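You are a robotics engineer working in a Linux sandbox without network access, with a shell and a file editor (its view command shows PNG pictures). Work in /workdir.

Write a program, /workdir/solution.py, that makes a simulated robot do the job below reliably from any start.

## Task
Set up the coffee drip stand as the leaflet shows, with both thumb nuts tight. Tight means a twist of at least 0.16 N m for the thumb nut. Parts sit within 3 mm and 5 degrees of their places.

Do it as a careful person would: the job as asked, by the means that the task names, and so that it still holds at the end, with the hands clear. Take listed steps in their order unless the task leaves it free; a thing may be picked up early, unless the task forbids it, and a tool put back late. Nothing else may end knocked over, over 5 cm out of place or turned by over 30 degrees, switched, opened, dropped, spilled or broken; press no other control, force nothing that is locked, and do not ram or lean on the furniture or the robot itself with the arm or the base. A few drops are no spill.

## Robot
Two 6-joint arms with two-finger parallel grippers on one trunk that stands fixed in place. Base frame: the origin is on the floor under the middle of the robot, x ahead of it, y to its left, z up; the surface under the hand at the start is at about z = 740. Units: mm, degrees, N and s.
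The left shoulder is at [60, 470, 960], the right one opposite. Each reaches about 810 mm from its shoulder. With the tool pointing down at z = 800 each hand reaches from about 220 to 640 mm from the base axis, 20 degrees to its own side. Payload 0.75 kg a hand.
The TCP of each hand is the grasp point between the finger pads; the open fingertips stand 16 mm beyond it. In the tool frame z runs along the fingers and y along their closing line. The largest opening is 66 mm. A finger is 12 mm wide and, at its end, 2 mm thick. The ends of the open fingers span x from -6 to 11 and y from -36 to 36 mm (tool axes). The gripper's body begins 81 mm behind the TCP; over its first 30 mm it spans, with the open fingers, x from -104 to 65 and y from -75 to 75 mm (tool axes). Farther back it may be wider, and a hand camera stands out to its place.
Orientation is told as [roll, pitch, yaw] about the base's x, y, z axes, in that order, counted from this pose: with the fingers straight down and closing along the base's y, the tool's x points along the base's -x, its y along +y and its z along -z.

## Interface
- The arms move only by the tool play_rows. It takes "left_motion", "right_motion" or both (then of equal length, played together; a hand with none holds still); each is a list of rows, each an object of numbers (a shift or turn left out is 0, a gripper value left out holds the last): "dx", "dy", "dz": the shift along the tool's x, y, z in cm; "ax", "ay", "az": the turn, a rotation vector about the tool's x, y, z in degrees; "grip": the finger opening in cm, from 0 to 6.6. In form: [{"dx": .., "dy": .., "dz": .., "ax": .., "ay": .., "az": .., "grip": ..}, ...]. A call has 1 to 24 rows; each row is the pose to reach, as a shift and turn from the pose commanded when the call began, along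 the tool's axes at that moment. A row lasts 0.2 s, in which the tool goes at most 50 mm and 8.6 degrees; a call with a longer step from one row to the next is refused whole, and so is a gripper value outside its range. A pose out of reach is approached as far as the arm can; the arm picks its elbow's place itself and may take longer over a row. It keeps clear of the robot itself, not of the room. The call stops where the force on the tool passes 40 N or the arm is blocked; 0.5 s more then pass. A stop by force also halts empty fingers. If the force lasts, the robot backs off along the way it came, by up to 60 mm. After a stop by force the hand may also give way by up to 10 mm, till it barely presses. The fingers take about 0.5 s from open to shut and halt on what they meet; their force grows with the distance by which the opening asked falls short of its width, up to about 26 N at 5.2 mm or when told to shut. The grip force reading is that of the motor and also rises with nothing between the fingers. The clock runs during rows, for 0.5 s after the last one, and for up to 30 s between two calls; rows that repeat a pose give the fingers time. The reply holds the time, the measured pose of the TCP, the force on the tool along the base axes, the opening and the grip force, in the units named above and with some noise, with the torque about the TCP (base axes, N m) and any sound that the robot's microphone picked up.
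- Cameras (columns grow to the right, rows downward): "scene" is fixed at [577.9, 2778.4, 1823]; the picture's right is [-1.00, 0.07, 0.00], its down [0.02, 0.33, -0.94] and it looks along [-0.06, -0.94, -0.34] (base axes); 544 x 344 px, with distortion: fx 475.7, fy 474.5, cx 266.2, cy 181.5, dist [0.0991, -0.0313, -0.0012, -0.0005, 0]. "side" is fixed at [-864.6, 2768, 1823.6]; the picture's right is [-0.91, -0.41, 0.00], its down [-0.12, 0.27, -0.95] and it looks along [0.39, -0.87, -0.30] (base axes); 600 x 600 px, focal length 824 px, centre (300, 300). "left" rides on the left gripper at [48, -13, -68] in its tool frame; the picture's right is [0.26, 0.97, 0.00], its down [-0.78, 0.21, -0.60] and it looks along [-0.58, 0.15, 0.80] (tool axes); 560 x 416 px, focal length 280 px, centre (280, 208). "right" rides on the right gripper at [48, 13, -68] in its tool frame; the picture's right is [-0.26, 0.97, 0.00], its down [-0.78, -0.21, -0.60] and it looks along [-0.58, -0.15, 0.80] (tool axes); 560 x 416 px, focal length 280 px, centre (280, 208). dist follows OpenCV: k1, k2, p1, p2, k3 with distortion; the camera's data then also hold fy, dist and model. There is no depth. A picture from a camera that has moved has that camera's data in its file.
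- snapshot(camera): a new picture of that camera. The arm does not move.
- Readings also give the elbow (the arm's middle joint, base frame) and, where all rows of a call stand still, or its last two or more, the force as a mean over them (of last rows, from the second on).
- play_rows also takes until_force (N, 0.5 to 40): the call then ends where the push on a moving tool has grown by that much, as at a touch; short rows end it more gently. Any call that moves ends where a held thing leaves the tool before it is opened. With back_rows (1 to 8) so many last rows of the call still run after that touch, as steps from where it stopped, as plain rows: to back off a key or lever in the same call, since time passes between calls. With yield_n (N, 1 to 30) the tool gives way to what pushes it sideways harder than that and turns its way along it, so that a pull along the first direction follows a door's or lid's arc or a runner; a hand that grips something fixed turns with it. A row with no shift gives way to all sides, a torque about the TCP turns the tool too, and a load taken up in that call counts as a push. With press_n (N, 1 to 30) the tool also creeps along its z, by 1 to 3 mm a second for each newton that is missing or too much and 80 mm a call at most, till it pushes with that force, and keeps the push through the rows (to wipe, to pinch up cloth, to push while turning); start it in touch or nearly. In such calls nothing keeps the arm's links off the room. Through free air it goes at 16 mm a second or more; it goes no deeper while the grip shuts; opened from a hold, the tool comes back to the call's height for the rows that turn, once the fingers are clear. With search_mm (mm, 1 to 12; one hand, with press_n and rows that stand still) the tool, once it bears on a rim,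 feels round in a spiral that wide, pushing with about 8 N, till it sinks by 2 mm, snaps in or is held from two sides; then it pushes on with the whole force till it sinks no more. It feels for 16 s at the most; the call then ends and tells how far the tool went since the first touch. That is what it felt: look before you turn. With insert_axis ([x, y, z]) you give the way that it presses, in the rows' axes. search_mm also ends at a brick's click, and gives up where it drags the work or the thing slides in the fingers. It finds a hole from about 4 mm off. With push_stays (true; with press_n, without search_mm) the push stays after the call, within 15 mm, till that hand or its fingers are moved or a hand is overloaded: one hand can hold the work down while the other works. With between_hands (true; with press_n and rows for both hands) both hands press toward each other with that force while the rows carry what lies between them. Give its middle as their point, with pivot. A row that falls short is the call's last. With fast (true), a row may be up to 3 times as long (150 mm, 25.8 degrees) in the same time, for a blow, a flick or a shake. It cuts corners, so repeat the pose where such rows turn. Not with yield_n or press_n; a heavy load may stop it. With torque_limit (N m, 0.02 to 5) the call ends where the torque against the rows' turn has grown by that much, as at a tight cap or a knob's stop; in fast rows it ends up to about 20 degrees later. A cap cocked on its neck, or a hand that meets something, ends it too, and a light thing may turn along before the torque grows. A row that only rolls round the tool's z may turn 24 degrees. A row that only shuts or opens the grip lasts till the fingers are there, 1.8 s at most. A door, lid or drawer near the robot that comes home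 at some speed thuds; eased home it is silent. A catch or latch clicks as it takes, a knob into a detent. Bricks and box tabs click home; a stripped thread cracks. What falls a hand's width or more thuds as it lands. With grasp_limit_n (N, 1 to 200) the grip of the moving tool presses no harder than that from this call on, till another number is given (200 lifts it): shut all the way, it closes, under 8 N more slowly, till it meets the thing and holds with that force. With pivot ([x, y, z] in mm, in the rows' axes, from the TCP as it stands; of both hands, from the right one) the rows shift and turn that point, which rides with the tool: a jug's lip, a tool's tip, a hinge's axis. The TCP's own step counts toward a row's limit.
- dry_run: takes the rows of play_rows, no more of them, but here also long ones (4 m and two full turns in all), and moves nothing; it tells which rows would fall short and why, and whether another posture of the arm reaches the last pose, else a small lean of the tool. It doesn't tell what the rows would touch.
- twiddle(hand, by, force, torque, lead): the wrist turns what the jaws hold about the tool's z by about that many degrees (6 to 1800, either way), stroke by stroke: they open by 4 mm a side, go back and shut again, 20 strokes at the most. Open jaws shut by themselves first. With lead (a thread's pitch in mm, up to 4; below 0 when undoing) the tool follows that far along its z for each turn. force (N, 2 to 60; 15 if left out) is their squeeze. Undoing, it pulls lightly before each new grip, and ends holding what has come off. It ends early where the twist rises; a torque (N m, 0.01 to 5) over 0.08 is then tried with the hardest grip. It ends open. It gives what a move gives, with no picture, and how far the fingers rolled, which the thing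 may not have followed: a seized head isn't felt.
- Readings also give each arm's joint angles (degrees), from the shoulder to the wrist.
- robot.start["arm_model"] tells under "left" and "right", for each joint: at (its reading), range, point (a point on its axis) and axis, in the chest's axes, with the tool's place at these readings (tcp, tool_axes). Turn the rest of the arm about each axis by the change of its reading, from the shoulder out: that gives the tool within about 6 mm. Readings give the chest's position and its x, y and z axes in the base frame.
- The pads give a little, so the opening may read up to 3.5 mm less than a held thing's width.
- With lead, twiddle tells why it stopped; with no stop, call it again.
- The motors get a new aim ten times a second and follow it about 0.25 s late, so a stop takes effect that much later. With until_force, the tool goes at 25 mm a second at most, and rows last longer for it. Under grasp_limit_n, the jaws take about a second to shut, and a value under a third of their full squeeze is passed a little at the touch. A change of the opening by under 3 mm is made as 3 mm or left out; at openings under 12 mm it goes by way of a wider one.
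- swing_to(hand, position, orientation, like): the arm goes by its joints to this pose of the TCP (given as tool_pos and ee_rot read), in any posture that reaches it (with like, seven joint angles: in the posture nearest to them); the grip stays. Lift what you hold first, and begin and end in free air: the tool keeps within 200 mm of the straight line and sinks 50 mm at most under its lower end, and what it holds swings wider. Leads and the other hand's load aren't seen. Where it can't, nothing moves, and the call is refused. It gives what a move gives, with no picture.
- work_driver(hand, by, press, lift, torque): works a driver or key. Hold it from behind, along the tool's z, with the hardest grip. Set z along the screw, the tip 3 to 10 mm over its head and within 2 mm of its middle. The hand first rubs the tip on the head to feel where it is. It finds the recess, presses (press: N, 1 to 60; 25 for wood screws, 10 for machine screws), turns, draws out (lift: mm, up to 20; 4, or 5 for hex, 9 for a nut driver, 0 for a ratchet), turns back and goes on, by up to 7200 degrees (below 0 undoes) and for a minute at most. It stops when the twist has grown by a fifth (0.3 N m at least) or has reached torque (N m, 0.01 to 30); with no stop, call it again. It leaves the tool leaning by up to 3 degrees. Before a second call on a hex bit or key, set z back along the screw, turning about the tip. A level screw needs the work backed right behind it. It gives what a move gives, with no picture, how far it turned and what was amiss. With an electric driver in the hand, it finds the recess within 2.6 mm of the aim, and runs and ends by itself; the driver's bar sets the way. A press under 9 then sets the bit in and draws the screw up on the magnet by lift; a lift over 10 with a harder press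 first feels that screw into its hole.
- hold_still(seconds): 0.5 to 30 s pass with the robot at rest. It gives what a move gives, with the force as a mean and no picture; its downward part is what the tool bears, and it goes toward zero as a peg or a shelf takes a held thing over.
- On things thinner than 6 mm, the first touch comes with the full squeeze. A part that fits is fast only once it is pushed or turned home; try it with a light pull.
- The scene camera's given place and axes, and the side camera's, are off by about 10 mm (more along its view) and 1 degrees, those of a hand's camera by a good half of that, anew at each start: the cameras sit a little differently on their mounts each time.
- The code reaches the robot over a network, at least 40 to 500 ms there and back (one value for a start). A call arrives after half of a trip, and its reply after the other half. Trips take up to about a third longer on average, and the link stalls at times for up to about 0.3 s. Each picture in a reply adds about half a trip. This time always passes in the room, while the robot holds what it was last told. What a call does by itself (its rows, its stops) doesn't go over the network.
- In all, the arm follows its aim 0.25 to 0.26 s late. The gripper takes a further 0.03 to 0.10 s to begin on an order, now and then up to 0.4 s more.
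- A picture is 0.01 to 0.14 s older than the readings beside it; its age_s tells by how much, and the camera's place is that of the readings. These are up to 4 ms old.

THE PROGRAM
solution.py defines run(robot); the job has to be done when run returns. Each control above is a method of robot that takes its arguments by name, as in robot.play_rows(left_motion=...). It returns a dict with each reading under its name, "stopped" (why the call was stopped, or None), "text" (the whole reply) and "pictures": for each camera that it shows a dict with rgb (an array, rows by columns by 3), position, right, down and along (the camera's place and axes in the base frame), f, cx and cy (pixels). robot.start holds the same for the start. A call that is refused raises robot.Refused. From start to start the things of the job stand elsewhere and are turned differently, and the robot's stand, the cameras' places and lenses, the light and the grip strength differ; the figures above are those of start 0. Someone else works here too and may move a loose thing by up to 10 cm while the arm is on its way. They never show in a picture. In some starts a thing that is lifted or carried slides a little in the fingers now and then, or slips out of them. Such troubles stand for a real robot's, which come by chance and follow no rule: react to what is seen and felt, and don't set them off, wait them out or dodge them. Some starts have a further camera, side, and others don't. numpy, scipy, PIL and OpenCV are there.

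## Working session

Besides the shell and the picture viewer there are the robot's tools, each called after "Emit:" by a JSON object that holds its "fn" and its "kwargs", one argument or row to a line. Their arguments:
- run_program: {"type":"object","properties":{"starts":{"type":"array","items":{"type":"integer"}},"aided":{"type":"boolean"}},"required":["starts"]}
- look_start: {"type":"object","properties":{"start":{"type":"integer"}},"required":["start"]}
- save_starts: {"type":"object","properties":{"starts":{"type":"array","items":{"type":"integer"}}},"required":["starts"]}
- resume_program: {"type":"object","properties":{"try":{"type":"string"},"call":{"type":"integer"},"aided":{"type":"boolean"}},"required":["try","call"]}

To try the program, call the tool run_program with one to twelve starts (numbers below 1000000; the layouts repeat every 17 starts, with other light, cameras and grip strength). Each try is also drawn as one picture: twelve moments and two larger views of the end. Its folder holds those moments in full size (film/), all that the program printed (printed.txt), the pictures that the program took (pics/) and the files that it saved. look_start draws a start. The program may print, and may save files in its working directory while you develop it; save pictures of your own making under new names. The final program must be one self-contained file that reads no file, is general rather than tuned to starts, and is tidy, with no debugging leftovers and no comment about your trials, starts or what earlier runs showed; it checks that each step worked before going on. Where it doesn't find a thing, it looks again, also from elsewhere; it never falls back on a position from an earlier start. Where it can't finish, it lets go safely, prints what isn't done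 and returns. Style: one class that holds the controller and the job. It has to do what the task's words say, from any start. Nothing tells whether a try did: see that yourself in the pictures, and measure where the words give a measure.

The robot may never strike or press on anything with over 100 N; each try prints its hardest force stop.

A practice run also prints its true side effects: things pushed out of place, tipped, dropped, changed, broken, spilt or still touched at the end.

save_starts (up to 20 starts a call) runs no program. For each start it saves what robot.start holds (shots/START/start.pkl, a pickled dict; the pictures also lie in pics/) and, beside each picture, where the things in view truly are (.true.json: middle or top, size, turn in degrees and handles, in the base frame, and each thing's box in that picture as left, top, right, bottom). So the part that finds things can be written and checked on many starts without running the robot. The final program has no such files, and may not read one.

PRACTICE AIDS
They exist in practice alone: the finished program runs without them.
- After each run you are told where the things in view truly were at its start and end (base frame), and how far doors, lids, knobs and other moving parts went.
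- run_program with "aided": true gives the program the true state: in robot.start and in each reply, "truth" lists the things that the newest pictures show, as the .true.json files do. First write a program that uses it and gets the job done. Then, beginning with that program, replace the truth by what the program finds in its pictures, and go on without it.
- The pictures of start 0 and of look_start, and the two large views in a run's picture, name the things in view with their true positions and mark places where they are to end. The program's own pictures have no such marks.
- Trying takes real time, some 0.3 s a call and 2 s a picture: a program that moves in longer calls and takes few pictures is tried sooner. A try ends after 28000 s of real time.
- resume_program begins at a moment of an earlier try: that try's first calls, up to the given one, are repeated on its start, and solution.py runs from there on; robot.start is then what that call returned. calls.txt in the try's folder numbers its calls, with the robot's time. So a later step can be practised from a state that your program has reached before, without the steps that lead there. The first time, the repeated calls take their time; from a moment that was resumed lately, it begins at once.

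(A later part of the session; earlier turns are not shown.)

```bash
cd /workdir && cat src/d_finding.py src/e_consts.py src/f_class.py src/g_filter.py
```

```text
# ---------------------------------------------------------------- finding parts by colour

BOARD_Z, COUNTER_Z = 748., 740.
BOARD = np.array([[-190, -430], [130, 430]])
CELL = 2.


def make_guise(colour, heights, extent, tilts=(0,), key=None, angles=(8, 8, .01)):
    """How a part may show: its tell-tale colour, the heights and half the extent of that from above, the part's tilts,
    how far up its axis the colour lies, and by how many degrees a guess may be off about its own axes."""
    return Record(colour=colour, heights=heights, extent=extent, tilts=tilts, key=key or np.mean(heights), angles=np.array(angles))


# The tilts at which parts come to rest, and each kind as it shows standing and fallen over.
RESTS = dict(beaker=(85.7, 180), cup=(90, 180), disc=(115.8, 180), lid=(139.9, 180), nut=(42.4, 90, 180), brush=(90,), post=(90,))
GUISES = dict(
    base=[make_guise('warm', [18], (59, 149), angles=(2, 2, 3))],
    bridge=[make_guise('warm', [18], (29, 148), angles=(2, 2, 3))],
    pan=[make_guise('dark', [9], (45, 98), angles=(2, 2, 3))],
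    grid=[make_guise('steel', [14], (41, 94), angles=(2, 2, 3))],
    nut=[make_guise('brass', [12], 13, (0, 20, 60, *RESTS['nut']), 9)],
    beaker=[make_guise('teal', [65], 26, (0, 17)), make_guise('teal', [40], 28, RESTS['beaker'], 45)],
    cup=[make_guise('steel', [35, 55], 26, (0, 17)), make_guise('steel', [40], 26, RESTS['cup'], 35)],
    disc=[make_guise('red', [33], 8, (0, 17)), make_guise('red', [9], 8, RESTS['disc'], 30)],
    lid=[make_guise('dark', [9], 28, (0, 17)), make_guise('dark', [20], 25, RESTS['lid'], 5)],
    post=[make_guise('dark', [40, 80, 120], 8, angles=(2, 2, 25)), make_guise('dark', [10], (65, 8), RESTS['post'], 65, (3, 3, 3))],
    brush=[make_guise('brown', [45, 70], 9, angles=(2, 2, .01)), make_guise('brown', [11], (24, 9), RESTS['brush'], 54)])


def colour_cue(view, name):
    """How much each pixel looks like a named colour, from 0 to 1."""
    light, redness, yellowness = np.moveaxis(view.soft, -1, 0)
    warmth = redness + yellowness / 2
    if name == 'steel':
        grain = cv2.blur(np.abs(view.tones[..., 0] - light), (7, 7))
        return np.maximum(ramp(light, .75, .55), ramp(grain, .015, .035)) * ramp(warmth, .25, .19)
    return dict(warm=ramp(warmth, .15, .23) * ramp(light, .15, .3), brass=ramp(yellowness, .2, .5) * ramp(redness, .55, .45),
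                teal=ramp(redness, -.02, -.22), red=ramp(redness, .4, .55), brown=ramp(warmth, .32, .5) * ramp(light, .55, .45),
                dark=ramp(light, .58, .44) * ramp(np.abs(redness), .27, .18))[name]


def mosaic(views, cues, weights, region, height):
    """The mean of the cues over all views, laid onto a level plane."""
    size = tuple(np.int32((region[1] - region[0]) / CELL))
    total = 0
    for view, cue, weight in zip(views, cues, weights):
        K = np.c_[np.eye(3, 2) * view.lens.focal, [*view.lens.centre, 1]]
        H = K @ inv(view.camera)[:3] @ [[CELL, 0, region[0][X]], [0, CELL, region[0][Y]], [0, 0, height], [0, 0, 1]]
        steep = -rays_of(view.lens, view.camera, np.indices(cue.shape[::-1]).T.reshape(-1, 2))[:, Z].reshape(cue.shape)
        weight = np.float32(weight * ramp(steep, .4, 1) ** 2)
        total = total + cv2.warpPerspective(np.dstack([cue * weight, weight]), H, size, flags=cv2.WARP_INVERSE_MAP | cv2.INTER_LINEAR)
    return total[..., 0] / (total[..., 1] + .05)


def unexplained(view, bodies):
    """Where a view shows neither the fingers nor any of these bodies."""
    covered = np.zeros(view.free.shape, np.uint8)
    for shape, T in bodies:
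        pixels, depth = project(view.lens, view.camera, carry(T, shape.points))
        if depth.min() > 15:
            cv2.fillConvexPoly(covered, cv2.convexHull(np.int32(pixels)), 1)
    return view.free * (1 - cv2.dilate(covered, np.ones((5, 5), np.uint8)))


def colour_seeds(guise, views, bodies, region, count, base=None):
    """The likeliest places for a part in some guise, leaving out the leaflet and the floor: score, point and turn."""
    heights, extent = guise.heights, guise.extent
    cues, weights = [colour_cue(view, guise.colour) for view in views], [unexplained(view, bodies) for view in views]
    plan = np.mean([mosaic(views, cues, weights, region, BOARD_Z + height) for height in heights], 0)
    reach = int((norm(np.ravel(extent)) + 12) / CELL)
    cells = CELL * (np.indices((2 * reach + 1,) * 2).T - reach)
    yaws, scores = np.arange(-90, 90, 5 if np.ndim(extent) else 180) * DEG, []
    for yaw in yaws:
        beyond = (np.abs(cells @ turn(Z, yaw)[:2, :2]) - extent).max(2) if np.ndim(extent) else norm(cells) - extent
        inside, around = beyond < 0, (beyond > 3) & (beyond < 12)
        scores.append(cv2.filter2D(plan, -1, inside / inside.sum() - .8 * around / around.sum(), borderType=cv2.BORDER_CONSTANT))
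    best, seeds = np.max(scores, 0), []
    if base is not None:
        x, y = (region[0] - base + CELL * np.indices(best.shape[::-1]).T).transpose(2, 0, 1)
        best[(x > 158) & (np.abs(y) < x + 130) | (x < -212)] = -1
    for _ in range(count):
        row, column = np.unravel_index(best.argmax(), best.shape)
        point = np.r_[region[0] + CELL * np.array([column, row]), BOARD_Z + np.mean(heights)]
        seeds.append((best[row, column], point, yaws[np.argmax([score[row, column] for score in scores])]))
        cv2.circle(best, (int(column), int(row)), int((np.min(extent) + 10) / CELL), -1, -1)
    return seeds


def guesses(shape, guise, tilt, point, yaw, floor):
    """Poses of a part that rests on a floor at some tilt, with its tell-tale colour over a point."""
    headings = [0] if tilt % 180 == 0 else [0, 180] if np.ndim(guise.extent) else range(0, 360, 45 if tilt < 80 else 30)
    R = turn(Z, yaw + np.array(headings) * DEG) @ turn(Y, tilt * DEG)
    T = pose(point - guise.key * R[..., Z], R)
    return shifted(T, np.outer(floor - carry(T, shape.points)[..., Z].min(1), UP))


def beyond_board(point):
    """How far a point, told from the stand's base, lies outside the board's edges."""
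    return (np.abs(point[..., :2] - BOARD.mean(0)) - (BOARD[1] - BOARD.mean(0))).max(-1)


# ---------------------------------------------------------------- paths and poses

# What an arm's readings may be wrong by: joint offsets, sag per N m, the hand's seat, and all the rest.
ARM_ERRORS = np.r_[np.array([1.5, 1.2, 1.2, 2.5, 2.5, 2.5, 0, .1, .2, .5, .5, 0]) * DEG, spread(.7, .3), spread(.8, .15)]
# Each joint's droop per N m, the play that friction gives it, and the scatter of where it comes to rest.
DROOP, PLAY, SCATTER = np.array([[0, .17, .12, .4, .3, 0], [.11, 1, .45, .13, .17, .14], [.08, .12, .14, .18, .17, .18]]) * DEG
MODEL_ERROR = np.diag(spread(.15, .15) ** 2)
GOOD_FIT, CLEAR_FIT = .4, .62
# How readily a held part slides and turns along the tool's axes.
IN_HAND = spread([1, .2, 1], [1, 2, .5])
COUNTS = dict(bridge=1, pan=1, grid=1, lid=2, beaker=2, post=2, brush=1, disc=2, cup=2, nut=2)
HOLDERS = dict(post='holder', brush='stand')
# Where the left hand looks, told from the stand's base, and its heading in degrees; the right hand mirrors it.
SIGHTS = [(-170, 300, 10), (-40, 420, -20), (110, 340, 15), (100, 170, -15), (-30, 180, 10)]
WORKTOP = np.array([[-240, -520], [290, 520]])


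def eased(rows):
    """Shares of a way, a row each, that start and end gently."""
    s = np.linspace(0, 1, int(rows) + 2)[1:, None]
    return s * s * (3 - 2 * s)


def joint_path(side, stops):
    fine = np.concatenate([np.linspace(a, b, 20, endpoint=False) for a, b in zip(stops, stops[1:])] + [stops[-1:]])
    rows = np.maximum(norm(np.diff(forward(side, fine)[:, :3, 3], axis=0)) / 28, norm(np.diff(fine, axis=0)) / (7 * DEG))
    rows = np.r_[0, np.cumsum(rows + 1e-9)]
    return np.stack([np.interp(eased(rows[-1])[:, 0] * rows[-1], rows, joint) for joint in fine.T], 1)


def hand_pose(point, heading=0., lean=0.):
    """The tool pointing down, leant so that the fingers point along heading, with the camera on the near side."""
    return pose(point, turn(Z, heading) @ turn(Y, -lean) @ DOWN)


def viewing_pose(mount, point, distance, heading, lean):
    """A tool pose from which the point shows above the fingertips in the picture."""
    return hand_pose(point, heading, lean) @ pose(-carry(mount, np.multiply.outer(distance, unit(np.array([0, -.42, 1])))))


def strain(q):
    """How awkward a posture is: 0 when easy, infinite beyond the joints' ranges."""
    stooped, straight, flat = q[..., 1] - 63 * DEG, 45 * DEG - q[..., 2], 35 * DEG - q[..., 4]
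    rolled, twisted = np.abs(q[..., 3]) - 60 * DEG, np.abs(q[..., 5]) - 100 * DEG
    cost = sum((np.maximum(excess, 0) / (15 * DEG)) ** 2 for excess in (4 * stooped, straight, flat, rolled, twisted / 3))
    return np.where(((q > JOINT_LOW) & (q < JOINT_HIGH)).all(-1), cost, np.inf)


# ---------------------------------------------------------------- room for the arms

# The board with its two rails, the counter and the walls, all told from the stand's base.
RAILS = [-142, 0, 8]
FIXTURES = make_shape(block(160, 430, -8, 0, at=(-30, 0)) + [b for y in (-75, 75) for b in block(45, 4, 0, RAILS[Z], at=(RAILS[X], y))]
                      + block(300, 900, -108, -8, at=(85, 0)) + block(600, 50, -108, 700, at=(-200, -650))
                      + block(50, 900, -108, 700, at=(435, 0)))
# The leaflet leans back somewhere in this space behind the base.
LEAFLET, LEAFLET_PLACE = make_shape(block(60, 300, -60, 320, at=(60, -10))), pose([150, 0, 0], turn(Y, 15 * DEG))


def gripper_balls():
    """The gripper as balls: centre, radius, the room that it should have, and the finger that it is on."""
    balls = []
    for back, across in ((1.2, 4), (5, 3), (10, 3), (17, 3), (26, 3), (38, 3), (53, 2), (72, 2)):
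        x0, x1, y0, y1 = finger_section(back)
        r = (y1 - y0) / 2
        balls += [(x, s * (y0 + r), TIP - back, r, 1.5 + back / 6, s)
                  for x in np.linspace(min(x0, -5) + r, max(x1, 8.5) - r, across) for s in (-1, 1)]
    balls += [(48, y, -86, 22, 14, 0) for y in (-13, 13)]
    balls += [(x, y, -104, 24, 14, 0) for x in (-18, 10) for y in (-52, -18, 18, 52)]
    balls += [(x, y, z, 34, 16, 0) for x, z in ((-76, -120), (-48, -132)) for y in (-14, 14)]
    return np.array(balls + [(0, 0, z, 40, 18, 0) for z in (-150, -195)])


GRIPPER = gripper_balls()


def hand_balls(T, width):
    centres = GRIPPER[:, :3] + np.multiply.outer(np.multiply.outer(width, GRIPPER[:, 5] / 2), [0, 1, 0])
    return carry(T, centres), GRIPPER[:, 3], GRIPPER[:, 4]


def arm_balls(side, T, width, load=None):
    """Centres, radii and wanted room of balls that cover hand, forearm and load at these tool poses."""
    points = chain(side, backward(side, T))[2]
    forearm = points[..., 3:4, :] + np.linspace(.2, 1, 5)[:, None] * (points[..., 2:3, :] - points[..., 3:4, :])
    parts = [hand_balls(T, width), (forearm, np.full(5, 38), np.full(5, 20))]
    if load:
        rim = load.shape.points[::1 + len(load.shape.points) // 60]
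        parts.append((carry(T @ load.pose, rim), np.ones(len(rim)), np.full(len(rim), 4)))
    centres, radii, wanted = zip(*parts)
    return np.concatenate(centres, -2), np.concatenate(radii), np.concatenate(wanted)


def gaps(bodies, centres, reach):
    """Distance of points from the nearest body, reckoned only as far as reach."""
    points, gap = centres.reshape(-1, 3), np.broadcast_to(reach, centres.shape[:-1]).astype(float).ravel()
    for shape, T in bodies:
        local = carry(inv(T), points)
        near = np.flatnonzero((np.abs(local - shape.middle) - (shape.high - shape.middle) < gap[:, None]).all(1))
        if len(near):
            gap[near] = np.minimum(gap[near], distance(shape, local[near]))
    return gap.reshape(centres.shape[:-1])


def ball_gaps(centres, others):
    """Distance of points from the nearest of some balls."""
    squares = (centres ** 2).sum(-1)[..., None] + (others[0] ** 2).sum(-1)[..., None, :] - 2 * centres @ np.swapaxes(others[0], -1, -2)
    return (np.sqrt(np.abs(squares)) - others[1]).min(-1)


def crowding(share):
    """The cost of having only this share of the room that is wanted."""
    return np.where(share > -.2, 6 * np.maximum(1 - share, 0) ** 2, np.inf)


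# ---------------------------------------------------------------- grips and seats

def make_grips(turns, depths, *spots, skews=(0,)):
    """All grips on a kind of part. A spot is a point, a heading, the part's width there and a cost.

    The fingers may also close askew on a part that is hard to reach; it then turns into the square grip."""
    grips = [Record(pose=hand_pose(point, (heading + skew) * DEG, lean * DEG) @ pose([-.5, 0, depth - TIP]), width=width,
                    cost=cost + (lean / 40) ** 2 + (max(depths) - depth) / 3 + abs(skew) / 4)
             for skew in skews for point, heading, width, cost in spots for depth in depths for lean in np.arange(-22.5, 98, 7.5)]
    table = Record(**{name: np.array([getattr(grip, name) for grip in grips]) for name in ('pose', 'width', 'cost')})
    table.spins, table.square = spin(np.arange(turns) * 2 * np.pi / turns), len(grips) // len(skews)
    return table


GRIPS = dict(
    pan=make_grips(2, (4, 6), *[((43.6, y, 14.5), heading, 2.2, (y / 35) ** 2) for y in (-40, -20, 0, 20, 40) for heading in (90, -90)],
                   *[((0, 96.9, 14.5), heading, 2.2, 2) for heading in (0, 180)], skews=(0, -15, 15)),
    grid=make_grips(2, (6, 10), *[((-x, 0, 28 + x / 6), 0, 4.4, x / 8) for x in (0, 7, 13)], ((0, 0, 28), 90, 30.4, 4), skews=(0, -15, 15)),
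    beaker=make_grips(24, (14,), ((0, 0, 58), 0, 56, 0), ((0, 0, 45), 0, 54, 1)),
    post=make_grips(4, (16,), *[((0, 0, z), 0, 15.4, cost) for z, cost in ((112, .3), (90, 0), (65, .3), (45, 1))]),
    bridge=make_grips(2, (7, 11), *[((0, y, 7), 90, 58.2, (y / 30) ** 2) for y in (*range(-80, 81, 20), -95, 95)]),
    nut=make_grips(24, (4, 6.5), ((0, 0, 11), 0, 27.6, 0)),
    cup=make_grips(24, (14,), ((0, 0, 44), 0, 55.8, 0), ((0, 0, 34), 0, 55.8, 1)),
    disc=make_grips(24, (4, 7), ((0, 0, 32), 0, 13.7, 0)),
    lid=make_grips(24, (3.5, 6), ((0, 0, 20.5), 0, 18, 0)),
    brush=make_grips(24, (6, 10), ((0, 0, 70), 0, 17.7, 0), ((0, 0, 55), 0, 17.7, .5)))

# The leaflet's steps. For each kind: what it sits on, where along and how high on that, how deep it sinks in,
# the room that it has there on each side, and from how high it may be let down.
STEPS = dict(pan=('base', [0], 18, 5, 1.2, 0), grid=('pan', [0], 4, 13.6, 1.5, 0),
             beaker=('grid', [-CUP_Y, CUP_Y], 14.2, 2.8, 3, 0), post=('base', [-POST_Y, POST_Y], 18, 23, .8, 0),
             bridge=('post', [0], 130, 24, .8, 0), nut=('post', [0], 148.5, 5.5, .8, 0),
             cup=('bridge', [-CUP_Y, CUP_Y], -4, 16, 1.6, 0), disc=('cup', [0], 18.7, 39, 2, 20),
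             lid=('cup', [0], 52, 6, 2, 0), brush=('bridge', [0], -18.3, 30, 1, 10))
# The thread: its pitch, how far a nut runs down it, and the twist at which the turning stops (N m).
PITCH, RUN, TWIST = 1., 6.5, .22


def for_all_skews(kind, costs):
    """Spreads the costs of leaving a part, in its best turn, from the square grips to all grips."""
    return np.tile(costs.min(2), len(GRIPS[kind].cost) // GRIPS[kind].square)[..., None]


def rise_of(kind):
    """How far a part has to be lifted to come out of any seat or holder."""
    return max(15, STEPS[kind][3] + 10)


def make_spot(support, place, yaw=0):
    """A seat on which a part is only put down for a while."""
    return Record(supports=[support], place=np.array(place), yaw=yaw, depth=0, room=10, drop=0, final=False)


def behind_stand(T):
    """Whether a pose, told from the base, is out of reach once the stand is up."""
    return (T[..., X, 3] > 50) & (np.abs(T[..., Y, 3]) < 175)


def opened(width, room):
    return np.clip(width + 2 * room, 13, OPEN)


def backed(T, way):
    """The tool drawn back along its fingers."""
    return T @ pose(np.multiply.outer(way, -UP))
# ---------------------------------------------------------------- the controller and the job

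class DripStand:
    def __init__(self, robot):
        self.robot, self.things, self.cov = robot, [], np.zeros((0, 0))
        self.base, self.board, self.dice = None, pose([500, 0, BOARD_Z]), np.random.default_rng(0)
        self.setbacks, self.last_seen = 0, None
        self.arms = [self.make_arm('left', 1), self.make_arm('right', -1)]
        self.note(robot.start)
        for arm in self.arms:
            arm.seen_at, arm.aim = arm.q, self.command_for(arm, arm.q)
            arm.doubt[:, 0, 0] += (.2 * DEG + PLAY) ** 2

    def make_arm(self, name, side):
        picture = self.robot.start['pictures'][name]
        mount = pose([47.4, -12.3 * side, -67.8], Rotation.from_euler('ZXZ', [-90 - 14.83 * side, 36.64, 180], True).as_matrix())
        return Record(name=name, side=side, mount=mount, errors=np.zeros(24), states=self.add_states(ARM_ERRORS), load=None,
                      lens=Record(focal=picture['f'], centre=np.array([picture['cx'], picture['cy']]) - .5, size=picture['rgb'].shape[:2]),
                      play=PLAY, doubt=np.eye(2) * ((.05 * DEG + .2 * PLAY) ** 2)[:, None, None])

    def note(self, reply):
        self.reply = reply
        for arm in self.arms:
            arm.q, arm.width = read_joints(reply, arm.name, arm.side), reply[arm.name + '_width']

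    # ------------------------------------------------------------ where things are

    def add_states(self, deviations):
        first = len(self.cov)
        self.cov = np.pad(self.cov, (0, len(deviations)))
        self.cov[first:, first:] = np.diag(deviations ** 2)
        return np.arange(first, len(self.cov))

    def add_thing(self, kind, T, deviations):
        thing = Record(kind=kind, shape=SHAPES[kind], pose=T, holder=None, states=self.add_states(deviations), placed=kind == 'base')
        self.things.append(thing)
        return thing

    def reset(self, thing, T, deviations):
        """Forgets what was known of a thing's pose."""
        thing.pose = inv(self.tool(thing.holder)) @ T if thing.holder else T
        self.cov[thing.states] = self.cov[:, thing.states] = 0
        self.loosen(thing, deviations)

    def loosen(self, thing, deviations):
        """A thing may have moved by so much: about its origin, or if it is held, about the grip and along the tool's axes."""
        A = lever(thing.pose[:3, 3] * bool(thing.holder)) * deviations
        self.cov[np.ix_(thing.states, thing.states)] += A @ A.T

    def stir(self, shift):
        """The stand may have been pushed a little, with all that sits on it."""
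        A = np.zeros((len(self.cov), 6))
        for thing in self.things:
            if thing.placed:
                A[thing.states] = lever(thing.pose[:3, 3] - self.base.pose[:3, 3]) * spread([shift, shift, 0], [0, 0, shift / 3])
        self.cov += A @ A.T

    def forget(self, thing):
        """Takes a thing off the map, to be sought again."""
        self.hand_over(thing, None)
        self.things, self.last_seen = [known for known in self.things if known is not thing], thing.pose

    def tool(self, arm, q=None):
        """The true pose of the tool at some joint readings."""
        q = arm.q if q is None else q
        offsets, sag, flange, slack = arm.errors.reshape(4, 6)
        T = forward(arm.side, q + offsets + sag * sagging(arm.side, q)) @ nudge(np.eye(4), flange)
        return pose(T[..., :3, 3] + slack[:3], Rotation.from_rotvec(slack[3:]).as_matrix() @ T[..., :3, :3])

    def joints_for(self, arm, T):
        """The joint readings at which the tool truly has these poses."""
        offsets, sag, flange, slack = arm.errors.reshape(4, 6)
        T = pose(T[..., :3, 3] - slack[:3], Rotation.from_rotvec(-slack[3:]).as_matrix() @ T[..., :3, :3])
        q = backward(arm.side, T @ inv(nudge(np.eye(4), flange))) - offsets
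        return q - sag * sagging(arm.side, q)

    def where(self, thing):
        return self.tool(thing.holder) @ thing.pose if thing.holder else thing.pose

    def bodies(self):
        return [(thing.shape, self.where(thing)) for thing in self.things]

    def tool_sensitivity(self, arm, q, point):
        """How a point that rides on the tool moves with the filter's states."""
        T, J, A = self.tool(arm, q), jacobian(arm.side, q + arm.errors[:6]), np.zeros((6, len(self.cov)))
        A[:, arm.states] = lever(point - T[:3, 3]) @ np.c_[J, J * sagging(arm.side, q), axes_of(T), np.eye(6)]
        return A

    def sensitivity(self, thing):
        """How a thing moves with the filter's states."""
        arm = thing.holder
        A = self.tool_sensitivity(arm, arm.q, self.where(thing)[:3, 3]) if arm else np.zeros((6, len(self.cov)))
        A[:, thing.states] = axes_of(self.tool(arm)) if arm else np.eye(6)
        return A

    def refresh_slack(self, arm, q):
        """The error that the arm's model leaves out is another one in another posture."""
        kept, states = .98 * np.exp(-norm(q - arm.seen_at) / (25 * DEG)), arm.states[18:]
        arm.errors[18:] *= kept
        arm.seen_at = q
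        self.cov[states] *= kept
        self.cov[:, states] *= kept
        self.cov[states, states] += (1 - kept ** 2) * ARM_ERRORS[18:] ** 2

    def hand_over(self, thing, holder):
        """From now on the thing rides on this arm's tool, or with None stands by itself."""
        T, A, change = self.where(thing), self.sensitivity(thing), np.eye(len(self.cov))
        if holder:
            self.refresh_slack(holder, holder.q)
            A = axes_of(self.tool(holder)).T @ (A - self.tool_sensitivity(holder, holder.q, T[:3, 3]))
            T = inv(self.tool(holder)) @ T
            holder.load = thing
        if thing.holder:
            thing.holder.load = None
        change[thing.states] = A
        self.cov = change @ self.cov @ change.T
        thing.pose, thing.holder = T, holder

    def gain(self, cov, A, information):
        """Kalman gain for a measurement of the twist A @ states, and the covariance after it."""
        gain = cov @ A.T @ np.linalg.inv(np.eye(6) + information @ A @ cov @ A.T)
        cov = cov - gain @ information @ A @ cov
        return gain, (cov + cov.T) / 2

    def correct(self, A, information, evidence):
        gain, self.cov = self.gain(self.cov, A, information)
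        step = gain @ evidence
        for arm in self.arms:
            arm.errors += step[arm.states]
        for thing in self.things:
            thing.pose = nudge(thing.pose, step[thing.states])

    def pin(self, thing, T, deviations, support=None):
        """Takes in that a thing has about this pose, on a support or in the room."""
        A, information = self.sensitivity(thing), np.diag(deviations ** -2.)
        if support:
            A = A - lever(T[:3, 3] - support.pose[:3, 3]) @ self.sensitivity(support)
        self.correct(A, information, information @ delta(T, self.where(thing)))

    def snap(self, arm):
        self.note(self.robot.hold_still(seconds=.5))
        view = develop(self.robot.snapshot(camera=arm.name)['pictures'][arm.name]['rgb'])
        view.arm, view.q, view.width, view.lens = arm, arm.q, arm.width, arm.lens
        other = self.other(arm)
        view.other_arm = arm_balls(other.side, self.tool(other), other.width)
        return view

    def camera(self, view):
        return self.tool(view.arm, view.q) @ view.arm.mount

    def absorb(self, view, only=None, suspect=None):
        """Corrects the map and the arm by a picture. Gives the quality of the fit of each thing that should show in it."""
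        arm, fits = view.arm, {}
        view.free = finger_free(view.lens, arm.mount, view.width)
        cover_balls(view, self.camera(view), *view.other_arm[:2])
        self.refresh_slack(arm, view.q)
        view.small = halved(view)
        for thing in sorted(self.things if only is None else only, key=lambda thing: (thing is suspect, -self.prominence(view, thing))):
            fit, A = self.match(view, thing)
            if thing is suspect and not thing.placed and fit.count > 12 and fit.quality < CLEAR_FIT and self.follow(view, thing, fit.quality):
                fit, A = self.match(view, thing)
            if fit.count > 12:
                fits[id(thing)] = fit.quality
                if fit.quality > GOOD_FIT:
                    damping = np.linalg.inv(np.eye(6) + fit.information @ MODEL_ERROR)
                    self.correct(A, damping @ fit.information, damping @ fit.evidence)
        view.camera = self.camera(view)
        return fits

    def match(self, view, thing, T=None, cov=None):
        """Fits a thing in a view, from the map or from a guess. Gives the fit and how it depends on the filter's states."""
        k, bodies, camera = [known is thing for known in self.things].index(True), self.bodies(), self.camera(view)
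        A = self.sensitivity(thing) - self.tool_sensitivity(view.arm, view.q, bodies[k][1][:3, 3])
        near = norm(carry(bodies[k][1], thing.shape.middle) - camera[:3, 3]) < 125
        if T is not None:
            bodies[k] = thing.shape, T
        return align([(view.small if near else view, camera)], bodies, k, A @ self.cov @ A.T + MODEL_ERROR if cov is None else cov), A

    def follow(self, view, thing, quality):
        """Tries whether a thing has slid or tipped, and if the view says so, takes it there."""
        T, fits, size = self.where(thing), [], min(1, 60 / thing.shape.radius)
        frame = self.tool(thing.holder) if thing.holder else pose(carry(T, thing.shape.middle))
        freedom = IN_HAND if thing.holder else spread(1, 1.5)
        swings = (-50, -25, 25, 50) if thing.holder and thing.shape.radius < 35 else ()
        for scale, swing in [(2, 0), (6, 0)] + [(4, swing) for swing in swings]:
            start = frame @ pose(R=turn(Y, swing * DEG)) @ inv(frame) @ T
            about = lever(start[:3, 3] - frame[:3, 3]) @ axes_of(frame) * scale * freedom * np.repeat([1, size], 3)
            rough = self.match(view, thing, start, about @ about.T)[0]
            fits.append(self.match(view, thing, rough.pose, about @ about.T / 9)[0])
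        best = max(fits, key=lambda fit: fit.quality * (fit.count > 12))
        if best.quality < max(quality + .2, .55):
            return False
        self.reset(thing, best.pose, 2 * freedom)
        return True

    def prominence(self, view, thing):
        """How much of a thing should show in a view."""
        pixels, depth = project(view.lens, self.camera(view), carry(self.where(thing), thing.shape.points[::8]))
        return ((depth > 15) & uncovered(view, pixels)).mean() * thing.shape.radius / max(depth.mean(), 60)
```

```bash
cd /workdir && cat src/h_motion.py src/i_survey.py src/j_planning.py
```

```text
    # ------------------------------------------------------------ moving

    def send(self, arm, poses, grip=None, **options):
        """Plays commanded poses, a row each, in one call. Tells whether they all ran."""
        rows = [dict(zip(('dx', 'dy', 'dz', 'ax', 'ay', 'az'), map(float, delta(inv(arm.aim) @ T, np.eye(4)) / spread(10, 1)))) for T in poses]
        if grip is not None:
            rows[0]['grip'] = float(np.clip(grip, 0, OPEN)) / 10
        self.note(self.robot.play_rows(**{arm.name + '_motion': rows}, **options))
        ran = not self.reply['stopped'] and 'out of reach' not in self.reply['text']
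        arm.aim = poses[-1] if ran else forward(arm.side, arm.q)
        return ran

    def play(self, arm, aims, grip=None, **options):
        """Plays commanded poses in steps that a row can take. After a stop the arm is made to stay where it is."""
        poses = [arm.aim]
        for T in aims:
            twist, start = delta(T, poses[-1]), poses[-1]
            count = int(max(norm(twist[:3]) / 48, norm(twist[3:]) / (8.4 * DEG))) + 1
            poses += [nudge(start, twist * (k + 1) / count) for k in range(count)]
        for first in range(1, len(poses), 24):
            if not self.send(arm, poses[first:first + 24], grip, **options):
                arm.stop = self.reply['stopped'] or 'out of reach'
                arm.doubt[:, 0, 0] += (.1 * DEG + PLAY / 2) ** 2
                self.send(arm, [self.command_for(arm, arm.q)])
                if 'torque_limit' not in options or 'torque' not in arm.stop:
                    raise RuntimeError('the %s arm was stopped: %s' % (arm.name, arm.stop))
                return False
        return True

    def command_for(self, arm, q):
        return forward(arm.side, q - DROOP * sagging(arm.side, q))

    def drive(self, arm, path, grip=None, free=True, **options):
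        """Follows joint readings, a row each. Each joint is led by the play that its friction gives it."""
        steps = np.diff(np.vstack([arm.q, path]), axis=0)
        heading = np.sign(steps) * (np.abs(steps).sum(0) > .5 * SCATTER)
        led = path + heading * arm.play
        rows = np.clip(np.vstack([led, led[-1], path[-1]]), JOINT_LOW - [0, 0, 4 * DEG, 0, 0, 0], JOINT_HIGH + .7 * DEG)
        done = self.play(arm, self.command_for(arm, rows), grip, **options)
        if done and free:
            self.learn_play(arm, path[-1], heading[-1], np.abs(steps).sum())
        return done

    def learn_play(self, arm, goal, heading, way):
        """Splits each joint's miss into an error of the commanded pose and an error of the play."""
        arm.doubt += np.diag([.03 * DEG + .0015 * way, .015 * DEG + .0007 * way]) ** 2 * (.5 + PLAY / DEG)[:, None, None] ** 2
        H = np.c_[np.abs(heading), -heading][:, None]
        link = arm.doubt @ H.transpose(0, 2, 1)
        gain = link / (H @ link + SCATTER[:, None, None] ** 2)
        arm.doubt -= gain @ H @ arm.doubt
        offset, more = gain[..., 0].T * np.clip(arm.q - goal, -2 * DEG, 2 * DEG)
        arm.aim, arm.play = self.command_for(arm, goal + offset), np.clip(arm.play + more, 0, 1.8 * DEG)

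    def move(self, arm, goal, pace, free=True):
        """Takes the tool straight to a true pose, at about pace mm a row."""
        start = self.tool(arm)
        twist = delta(goal, start)
        shares = eased(max(norm(twist[:3]) / pace, norm(twist[3:]) / (5 * DEG)))
        self.drive(arm, self.joints_for(arm, nudge(start, shares * twist)), free=free)

    def settle(self, arm, goal, within, free=True):
        """Takes the tool to a true pose and then takes out what it misses."""
        for _ in range(4):
            if norm(delta(goal, self.tool(arm)) * [1, 1, .5 * free, 80, 80, 80]) < within:
                break
            self.move(arm, goal, 8, free=free)

    def set_grip(self, arm, width):
        self.play(arm, [arm.aim], width)

    def travel(self, arm, goal, grip=None):
        """Takes the tool to a true pose round all that is in the way."""
        stops = self.find_way(arm, goal, max(arm.width, grip or 0))
        self.drive(arm, joint_path(arm.side, [arm.q, *stops]), grip)

    def park(self, arm):
        goal = hand_pose([300, 400 * arm.side, 1060])
        if norm(delta(goal, self.tool(arm))) > 40:
            self.travel(arm, goal, None if arm.load else OPEN)

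    # ------------------------------------------------------------ finding things

    def best_looks(self, views, shape, T, count):
        """The views that show a pose best, with their cameras."""
        def merit(view):
            spots = carry(T, shape.points[::8])
            pixels, depth = project(view.lens, view.camera, spots)
            return ((depth > 15) & uncovered(view, pixels)).mean() ** 3 / norm(spots[0] - view.camera[:3, 3]) ** 2
        return [(view, view.camera) for view in sorted(views, key=merit, reverse=True)[:count]]

    def fit_guess(self, shape, guise, views, others, T):
        """Fits a part from a rough guess of its pose, first widely and then finely."""
        looks = self.best_looks(views, shape, T, 1 if shape.radius > 90 else 3)
        for deviations in (spread([4, 4, 3], guise.angles), spread(1.5, np.minimum(guise.angles / 2, 4))):
            about = lever(-guise.key * T[:3, Z]) @ axes_of(T) * deviations
            fit = align(looks, others + [(shape, T)], len(others), about @ about.T)
            T, fit.quality = fit.pose, fit.quality * (fit.count > 15)
            if fit.quality < .15:
                break
        return fit

    def fit_at(self, shape, guise, views, others, point, yaw):
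        """The best fit of a part near a point, trying one tilt after another."""
        best, outside = None, beyond_board(carry(inv(self.board), point)) if self.base else 0
        for tilt in guise.tilts:
            for T in guesses(shape, guise, tilt, point, yaw, BOARD_Z - (BOARD_Z - COUNTER_Z) * ramp(outside, 0, 30)):
                fit = self.fit_guess(shape, guise, views, others, T)
                best = fit if best is None or fit.quality > best.quality + .02 else best
            if best.quality > (.8 if shape.radius < 20 else CLEAR_FIT):
                break
        return best

    def find(self, kind, views, region, count=1, hints=()):
        """Poses of parts of a kind that the views show and the map lacks, best first. Hints are poses to try first."""
        shape, known, found = SHAPES[kind], self.bodies(), []
        fits = [self.fit_guess(shape, GUISES[kind][0], views, known, T) for T in hints]

        def clear():
            return [(shape, fit.pose) for fit in fits if fit.quality > CLEAR_FIT]

        for guise in GUISES[kind]:
            seeds = colour_seeds(guise, views, known + clear(), region, count + 3, self.board[:2, 3] if self.base else None)
            for score, point, yaw in seeds:
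                if score > .1 and len(clear()) < count:
                    fits.append(self.fit_at(shape, guise, views, known + clear(), point, yaw))
        for fit in sorted(fits, key=lambda fit: -fit.quality):
            taken = [other.pose for other in found + self.parts(kind)]
            if fit.quality > GOOD_FIT and all(norm((fit.pose - T)[:3] @ [*shape.middle, 1]) > 1.4 * shape.high[X] for T in taken):
                found.append(fit)
        return found[:count]

    def view_of(self, arm, point, heading, distance=340):
        """Takes a picture of a point from above."""
        leans = np.arange(-5, 60, 5)
        T = viewing_pose(arm.mount, np.array(point, float), distance, heading * DEG, leans * DEG)
        self.travel(arm, T[(strain(self.joints_for(arm, T)) + (leans / 20) ** 2).argmin()], OPEN)
        return self.snap(arm)

    def look(self, arm, suspect=None):
        """Takes a picture and corrects the map by it. Gives how well the suspect fits, or None if it is out of view."""
        return self.absorb(self.snap(arm), suspect=suspect).get(id(suspect))

    def first_views(self, arm):
        """Looks at the middle of the counter until the camera's place on the hand and the stand's base are known."""
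        views = []
        for x, y, heading in ((510, -20, -25), (400, 50, -5), (560, 120, 0), (480, -90, -40), (620, 0, -30)):
            views.append(self.view_of(arm, [x, y * arm.side, BOARD_Z], heading * arm.side))
            if len(views) > 1:
                arm.mount, quality = fit_mount(views, arm.mount)
                for view in views:
                    self.absorb(view, [])
                    for fit in [] if self.things else self.find('base', [view], np.array([[300, -380], [800, 330]])):
                        if fit.quality > .55:
                            self.base = self.add_thing('base', pose([*fit.pose[:2, 3], BOARD_Z]), spread([12, 12, .3], [.02, .02, 1.5]))
                if self.things and quality > .65:
                    break
        if not self.things:
            raise RuntimeError("the stand's base is not in sight")
        for view in views:
            self.absorb(view)
        self.board = self.base.pose
        return views

    def survey(self):
        """Maps the base and all loose parts."""
        views = []
        for arm in self.arms:
            self.park(arm)
        for arm in self.arms:
            views += self.first_views(arm)
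            for x, y, heading in SIGHTS:
                views.append(self.view_of(arm, carry(self.base.pose, np.array([x, y * arm.side, 0])), heading * arm.side))
                self.absorb(views[-1])
            self.park(arm)
        self.board = self.base.pose
        for kind, count in COUNTS.items():
            self.adopt(kind, self.find(kind, views, self.board[:2, 3] + WORKTOP, count), views)

    def parts(self, kind):
        return [thing for thing in self.things if thing.kind == kind]

    def seek(self, kind, hints):
        """Looks for the parts of a kind that the map lacks: where one was last, then all over the counter."""
        places = [carry(self.board, np.array([x, y * side, 0])) for side in (1, -1) for x, y, _ in SIGHTS]
        if self.last_seen is not None:
            near, hints = np.r_[self.last_seen[:2, 3], BOARD_Z], [self.last_seen, *hints]
            places = [near + [x, 0, 0] for x in (0, -60)] + sorted(places, key=lambda place: norm(place - near))
        views, self.last_seen = [], None
        for place in places:
            missing = COUNTS[kind] - len(self.parts(kind))
            if missing:
                arm = self.arms[int(place[Y] < 0)]
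                self.park(self.other(arm))
                x, y, _ = place - shoulder(arm.side)
                views.append(self.view_of(arm, place, np.arctan2(y, x) / DEG + self.dice.uniform(-30, 30), 300))
                self.absorb(views[-1])
                fits = self.find(kind, views, self.board[:2, 3] + WORKTOP, missing, hints) if len(views) > 1 else []
                self.adopt(kind, [fit for fit in fits if fit.quality > CLEAR_FIT - .035 * len(views)], views)

    def adopt(self, kind, fits, views):
        """Adds parts to the map."""
        things = [self.add_thing(kind, fit.pose, spread(4, 4)) for fit in fits]
        for view in views:
            self.absorb(view, things)
        for thing in things:
            self.bed(thing)
            if kind in HOLDERS and tilt_of(thing.pose) < 5 * DEG and len(self.parts(HOLDERS[kind])) < COUNTS[kind]:
                self.add_thing(HOLDERS[kind], levelled(thing.pose), spread([2, 2, .5], [.1, .1, 3 if kind == 'post' else .01]))
        return things

    def bed(self, thing):
        """Takes in that a part on the board, away from its edges, lies in one of its ways of resting."""
        tilt, hinge = tilt_of(thing.pose), unit(np.cross(UP, thing.pose[:3, Z]))
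        miss = min((rest * DEG - tilt for rest in (0, *RESTS.get(thing.kind, ()))), key=abs)
        middle = pose(carry(thing.pose, thing.shape.middle))
        T = nudge(middle, np.r_[0, 0, 0, miss * hinge]) @ inv(middle) @ thing.pose
        height = carry(T, thing.shape.points)[:, Z].min() - BOARD_Z - RAILS[Z] * (thing.kind == 'bridge')
        inside = beyond_board(carry(inv(self.board), middle[:3, 3])) < -6
        if inside and abs(height) < 10 and abs(miss) < np.clip(320 / thing.shape.radius, 5, 20) * DEG:
            self.pin(thing, shifted(T, -height * UP), spread([1e3, 1e3, .3], [.4, .4, 1e3]), self.base)

    # ------------------------------------------------------------ planning

    def other(self, arm):
        return self.arms[arm is self.arms[0]]

    def obstacles(self, but=None):
        """The furniture and all things that stand by themselves."""
        return [(FIXTURES, self.board)] + [(thing.shape, thing.pose) for thing in self.things if not thing.holder and thing is not but]

    def pose_cost(self, arm, T, width, bodies, load=None, extra=0., mind_other=False):
        """The cost of tool poses by how near the arm comes to anything; infinite where it would touch."""
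        centres, radii, wanted = arm_balls(arm.side, T, width, load)
        reach = radii + wanted + extra
        gap = gaps(bodies, centres, reach)
        if mind_other:
            other = self.other(arm)
            balls = arm_balls(other.side, self.tool(other), other.width, other.load)
            near = np.flatnonzero(norm(centres[:, ::6, None] - balls[0][::4]).min((1, 2)) < 250)
            gap[near] = np.minimum(gap[near], ball_gaps(centres[near], balls))
        inside = (radii + 10 - gaps([(LEAFLET, self.board @ LEAFLET_PLACE)], centres, radii + 10)).max(-1)
        return crowding(((gap - radii) / (wanted + extra)).min(-1)) + (inside / 20) ** 2

    def holding_costs(self, arm, thing, T, width, room, own=()):
        """The cost of each tool pose for taking or leaving a part, with the fingers opening by room on each side."""
        cost = np.max([strain(self.joints_for(arm, at)) for at in (T, shifted(T, rise_of(thing.kind) * UP), backed(T, 50))], 0)
        width, worst, bodies = np.broadcast_to(width, cost.shape), np.zeros(cost.shape), self.obstacles(thing)
        for way, opening, more in [(way, opened(width, room), own) for way in (0, 12, 25, 50)] + [(0, width + 2, ())]:
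            fit = np.isfinite(cost + worst)
            if fit.any():
                worst[fit] = np.maximum(worst[fit], self.pose_cost(arm, backed(T[fit], way), opening[fit], [*bodies, *more]))
        return cost + worst

    def grip_costs(self, thing, W, room, count=None):
        """The cost for each arm of each grip, in each turn of the part's symmetry, with the part at W."""
        grips = GRIPS[thing.kind]
        T, width = W @ grips.spins @ grips.pose[:count, None], grips.width[:count, None]
        return np.array([self.holding_costs(arm, thing, T, width, room, [(thing.shape, W)]) for arm in self.arms])

    def way_costs(self, arm, ways, width):
        """The cost of ways through the air, each given by its stops as joint readings."""
        lengths = norm(np.diff(forward(arm.side, ways)[..., :3, 3], axis=1)) + 150 * norm(np.diff(ways, axis=1))
        counts = np.int32(lengths.max(0) / 28) + 1
        q = np.concatenate([np.linspace(ways[:, k], ways[:, k + 1], count + 1, axis=1)[:, 1:] for k, count in enumerate(counts)], 1)
        cost = self.pose_cost(arm, self.tool(arm, q.reshape(-1, 6)), width, self.obstacles(), arm.load, 25, True).reshape(len(ways), -1)
        cost = np.where(np.isfinite(cost), cost, 200) ** 2
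        return lengths.sum(1) / 150 + (cost * np.repeat(lengths / counts, counts, 1)).sum(1) / 30, np.sqrt(cost.max(1))

    def find_way(self, arm, goal, width):
        """The best of many ways to a tool pose that rise and draw in at both ends."""
        ends = np.array([self.tool(arm), goal])
        inward = unit((shoulder(arm.side) - ends[:, :3, 3]) * [1, 1, 0])
        for count, scale in ((24, 1), (80, 1.7)):
            draws = self.dice.random((count, 2, 2, 1)) * np.linspace(0, scale, count)[:, None, None, None] ** .5
            stops = self.joints_for(arm, shifted(ends, 180 * draws[:, :, 0] * UP + 130 * draws[:, :, 1] * inward))
            stops = stops[np.isfinite(strain(stops).sum(1)) | (np.arange(count) == 0)]
            ways = np.concatenate([np.tile(arm.q, (len(stops), 1, 1)), stops, np.tile(self.joints_for(arm, goal), (len(stops), 1, 1))], 1)
            cost, worst = self.way_costs(arm, ways, width)
            if worst[cost.argmin()] < 4:
                break
        if worst[cost.argmin()] > 100:
            raise RuntimeError('there is no free way for the %s arm' % arm.name)
        return ways[cost.argmin(), 1:]

    def standoff(self, arm, T, width):
        """The tool drawn back from a grip until it is clear of things."""
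        ways = np.arange(50, 140, 15.)
        poses = backed(T, ways)
        cost = strain(self.joints_for(arm, poses)) + self.pose_cost(arm, poses, width, self.obstacles(), extra=15) + ways / 60
        return poses[cost.argmin()]
```

```bash
cd /workdir && cat src/k_seats.py
```

```text
    # ------------------------------------------------------------ seats, and choosing grips for them

    def seats_for(self, kind):
        support, places, height, depth, room, drop = STEPS[kind]
        groups = [self.parts(support)] if kind == 'bridge' else [[thing] for thing in self.parts(support)]
        return [Record(supports=group, place=np.array([0, along, height]), yaw=0, depth=depth, room=room, drop=drop, final=True, part=None)
                for group in groups for along in places]

    def free_spots(self, thing, count):
        """Where a part can be put down, the spots that both arms reach best first. The bridge serves as a shelf for long parts."""
        if thing.kind == 'bridge':
            return [make_spot(self.base, RAILS)]
        shelf = [make_spot(bridge, [0, y, 12]) for bridge in self.parts('bridge') for y in (0, -45, 45) if thing.shape.radius > 90]
        x, y, yaw = self.dice.uniform([*BOARD[0], -np.pi], [*BOARD[1], np.pi], (2500, 3)).T
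        W = pose(np.c_[x, y, 0 * x], turn(Z, yaw))
        rim = carry(W, thing.shape.points[::1 + len(thing.shape.points) // 80])
        inside = (beyond_board(rim).max(1) < -4) & ~behind_stand(W)
        W, rim, yaw = self.board @ W[inside], carry(self.board, rim[inside]), yaw[inside]
        rim[..., Z] = np.maximum(rim[..., Z], BOARD_Z + 8)
        gap = gaps(self.obstacles(thing), rim, 25).min(1)
        reach = np.max([norm(W[:, :3, 3] - shoulder(side)) for side in (1, -1)], 0) + self.dice.uniform(0, 80, len(W)) - 2 * gap
        return shelf + [make_spot(self.base, carry(inv(self.base.pose), W[k, :3, 3]), yaw[k]) for k in reach.argsort() if gap[k] > 7][:count]

    def seat_pose(self, seat):
        """Where a part is to sit, by what is known of its supports."""
        entry = [carry(support.pose, seat.place + seat.depth * UP) for support in seat.supports]
        R = levelled(seat.supports[0].pose)[:3, :3] @ turn(Z, seat.yaw)
        if len(entry) == 2:
            x, y, _ = entry[1] - entry[0]
            R = turn(Z, np.arctan2(-x, y))
        return pose(np.mean(entry, 0) - seat.depth * UP, R)

    def off_seat(self, thing, seat):
        return self.where(thing)[:3, 3] - self.seat_pose(seat)[:3, 3]

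    def drops(self, seat):
        """The heights over a seat at which its part may be let go, with their costs."""
        return [(drop, drop / 4) for drop in np.arange(0, seat.drop + 1, 5)]

    def put_costs(self, thing, seat):
        costs = [self.grip_costs(thing, shifted(self.seat_pose(seat), drop * UP), 3.5, GRIPS[thing.kind].square) + cost
                 for drop, cost in self.drops(seat)]
        return for_all_skews(thing.kind, np.min(costs, 0))

    def take_costs(self, thing, W, count=None):
        return self.grip_costs(thing, W, 7, count) + GRIPS[thing.kind].cost[:count, None]

    def best_grip(self, thing, costs, seat):
        grips, (a, g, s) = GRIPS[thing.kind], np.unravel_index(costs.argmin(), costs.shape)
        grip, held = grips.spins[s] @ grips.pose[[g, g % grips.square]]
        return Record(cost=costs.min(), thing=thing, arm=self.arms[a], grip=grip, held=held, width=grips.width[g], seat=seat)

    def loose_parts(self):
        return [thing for thing in self.things if thing.kind in STEPS and not thing.placed]

    def plans_aside(self, thing):
        """Moves that take a part to a free spot, the easiest first."""
        take = self.take_costs(thing, thing.pose)
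        plans = [self.best_grip(thing, take + self.put_costs(thing, spot), spot) for spot in self.free_spots(thing, 75)[::3]]
        return sorted(plans, key=lambda plan: plan.cost)

    def cost_with(self, thing, seat, other, T):
        """The cost of taking a part straight to its seat if another part stood at T."""
        stays, other.pose = other.pose, T
        cost, other.pose = (self.take_costs(thing, thing.pose) + self.put_costs(thing, seat)).min(), stays
        return cost

    def plans_for_room(self, thing, seat, worth):
        """Moves that clear a neighbour out of a part's way, if the part's own move then costs less than worth."""
        for other in self.loose_parts():
            movable = other is not thing and other.kind not in HOLDERS and other.shape.radius < 90
            if movable and self.cost_with(thing, seat, other, shifted(other.pose, -1000 * UP)) < worth:
                for plan in self.plans_aside(other)[:8]:
                    plan.cost += 4 + self.cost_with(thing, seat, other, self.seat_pose(plan.seat))
                    yield plan

    def plan(self, kind, seats):
        """The next move for a kind of part: into the hardest of its seats, or to a spot from which it can get there."""
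        things = [thing for thing in self.parts(kind) if not thing.placed]
        if not things:
            raise RuntimeError('no %s was found' % kind)
        takes, puts = [self.take_costs(thing, thing.pose) for thing in things], [self.put_costs(things[0], seat) for seat in seats]
        costs = np.minimum([[(take + put).min() for put in puts] for take in takes], 20) + [1e-3 * min(put.min(), 20) for put in puts]
        i, j = max(zip(*linear_sum_assignment(costs)), key=lambda pair: costs[pair])
        thing, plan = things[i], self.best_grip(things[i], takes[i] + puts[j], seats[j])
        for k, spot in enumerate(self.free_spots(thing, 150) if plan.cost > 6 else []):
            there = self.take_costs(thing, self.seat_pose(spot), GRIPS[kind].square)
            staged = self.best_grip(thing, takes[i] + for_all_skews(kind, there) + (there + puts[j][:, :there.shape[1]]).min() + 4, spot)
            plan = min(plan, staged, key=lambda choice: choice.cost)
            if k > 20 and plan.cost < 6 + k / 5:
                break
        if plan.cost > 12:
            plan = min([plan, *self.plans_for_room(thing, seats[j], min(plan.cost - 5, 30))], key=lambda choice: choice.cost)
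        return plan

    # ------------------------------------------------------------ one hand watching the other

    def doubt(self, thing, seat, cov):
        """How far a part may be off its seat, at both its ends, for all that is known."""
        W, own, total = self.seat_pose(seat), self.sensitivity(thing), 0
        for end, support in zip((-1, 1), (seat.supports[0], seat.supports[-1])):
            offset = end * W[:3, Y] * thing.shape.high[Y] * (thing.shape.high[Y] > 50)
            A = lever(offset) @ own - lever(W[:3, 3] + seat.depth * UP + offset - support.pose[:3, 3]) @ self.sensitivity(support)
            total += np.diag(A @ cov @ A.T) @ [1, 1, .15, 200, 200, 0] / 4
        return np.sqrt(total)

    def foreseen_doubt(self, arm, q, thing, seat):
        """The doubt that would be left after a picture from these joint readings."""
        other, camera, bodies, cov = self.other(arm), self.tool(arm, q) @ arm.mount, self.bodies(), self.cov.copy()
        view = Record(lens=arm.lens, free=finger_free(arm.lens, arm.mount, OPEN))
        cover_balls(view, camera, *arm_balls(other.side, self.tool(other), other.width)[:2])
        cov[arm.states[18:], arm.states[18:]] += ARM_ERRORS[18:] ** 2
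        for k, shown in enumerate(self.things):
            wanted = shown.kind in ('base', 'bridge') or any(shown is part for part in (thing, *seat.supports))
            edges = visible_edges(view, camera, bodies, k) if wanted else Record(points=[])
            if len(edges.points) and edges.weights.sum() > 15:
                information = weigh(edge_slopes(arm.lens, camera, bodies[k][1], edges), .5 * edges.weights, 0)[0]
                A = self.sensitivity(shown) - self.tool_sensitivity(arm, q, bodies[k][1][:3, 3])
                cov = self.gain(cov, A, np.linalg.solve(np.eye(6) + information @ MODEL_ERROR, information))[1]
        return self.doubt(thing, seat, cov)

    def vantage(self, arm, thing, seat, seated):
        """A pose from which a free hand best sees a part and its seat, and the doubt that it would leave."""
        other, W = self.other(arm), self.seat_pose(seat)
        heading, lean, distance, along = self.dice.uniform([-150 * DEG, -20 * DEG, 130, -1], [150 * DEG, 65 * DEG, 300, 1], (1500, 4)).T
        T = viewing_pose(arm.mount, W[:3, 3] + (seat.depth + 10) * UP + np.outer(along, W[:3, Y]) * thing.shape.high[Y], distance, heading, lean)
        cost = strain(self.joints_for(arm, T))
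        T, cost = T[cost < 2], cost[cost < 2]
        cost += self.pose_cost(arm, T, OPEN, self.obstacles(), extra=20)
        centres, radii, _ = arm_balls(arm.side, T, OPEN)
        for at in (self.tool(other), seated, backed(seated, 70)):
            cost += crowding((ball_gaps(centres, arm_balls(other.side, at, other.width, other.load)) - radii).min(1) / 45)
        T, cost = T[cost < 2][:40], cost[cost < 2][:40]
        doubts = np.array([self.foreseen_doubt(arm, q, thing, seat) for q in self.joints_for(arm, T)])
        return min(zip(T, doubts, doubts * (1 + .08 * cost)), key=lambda choice: choice[2], default=(None, np.inf))[:2]

    def watch(self, arm, thing, seat, seated, enough):
        """Looks at a part and its seat with a free hand until little doubt is left or no more can be learnt."""
        for _ in range(2):
            doubt = self.doubt(thing, seat, self.cov)
            T, left = self.vantage(arm, thing, seat, seated) if doubt > enough else (None, np.inf)
            if left > .8 * doubt:
                break
            self.travel(arm, T, OPEN)
            self.look(arm, thing)
```

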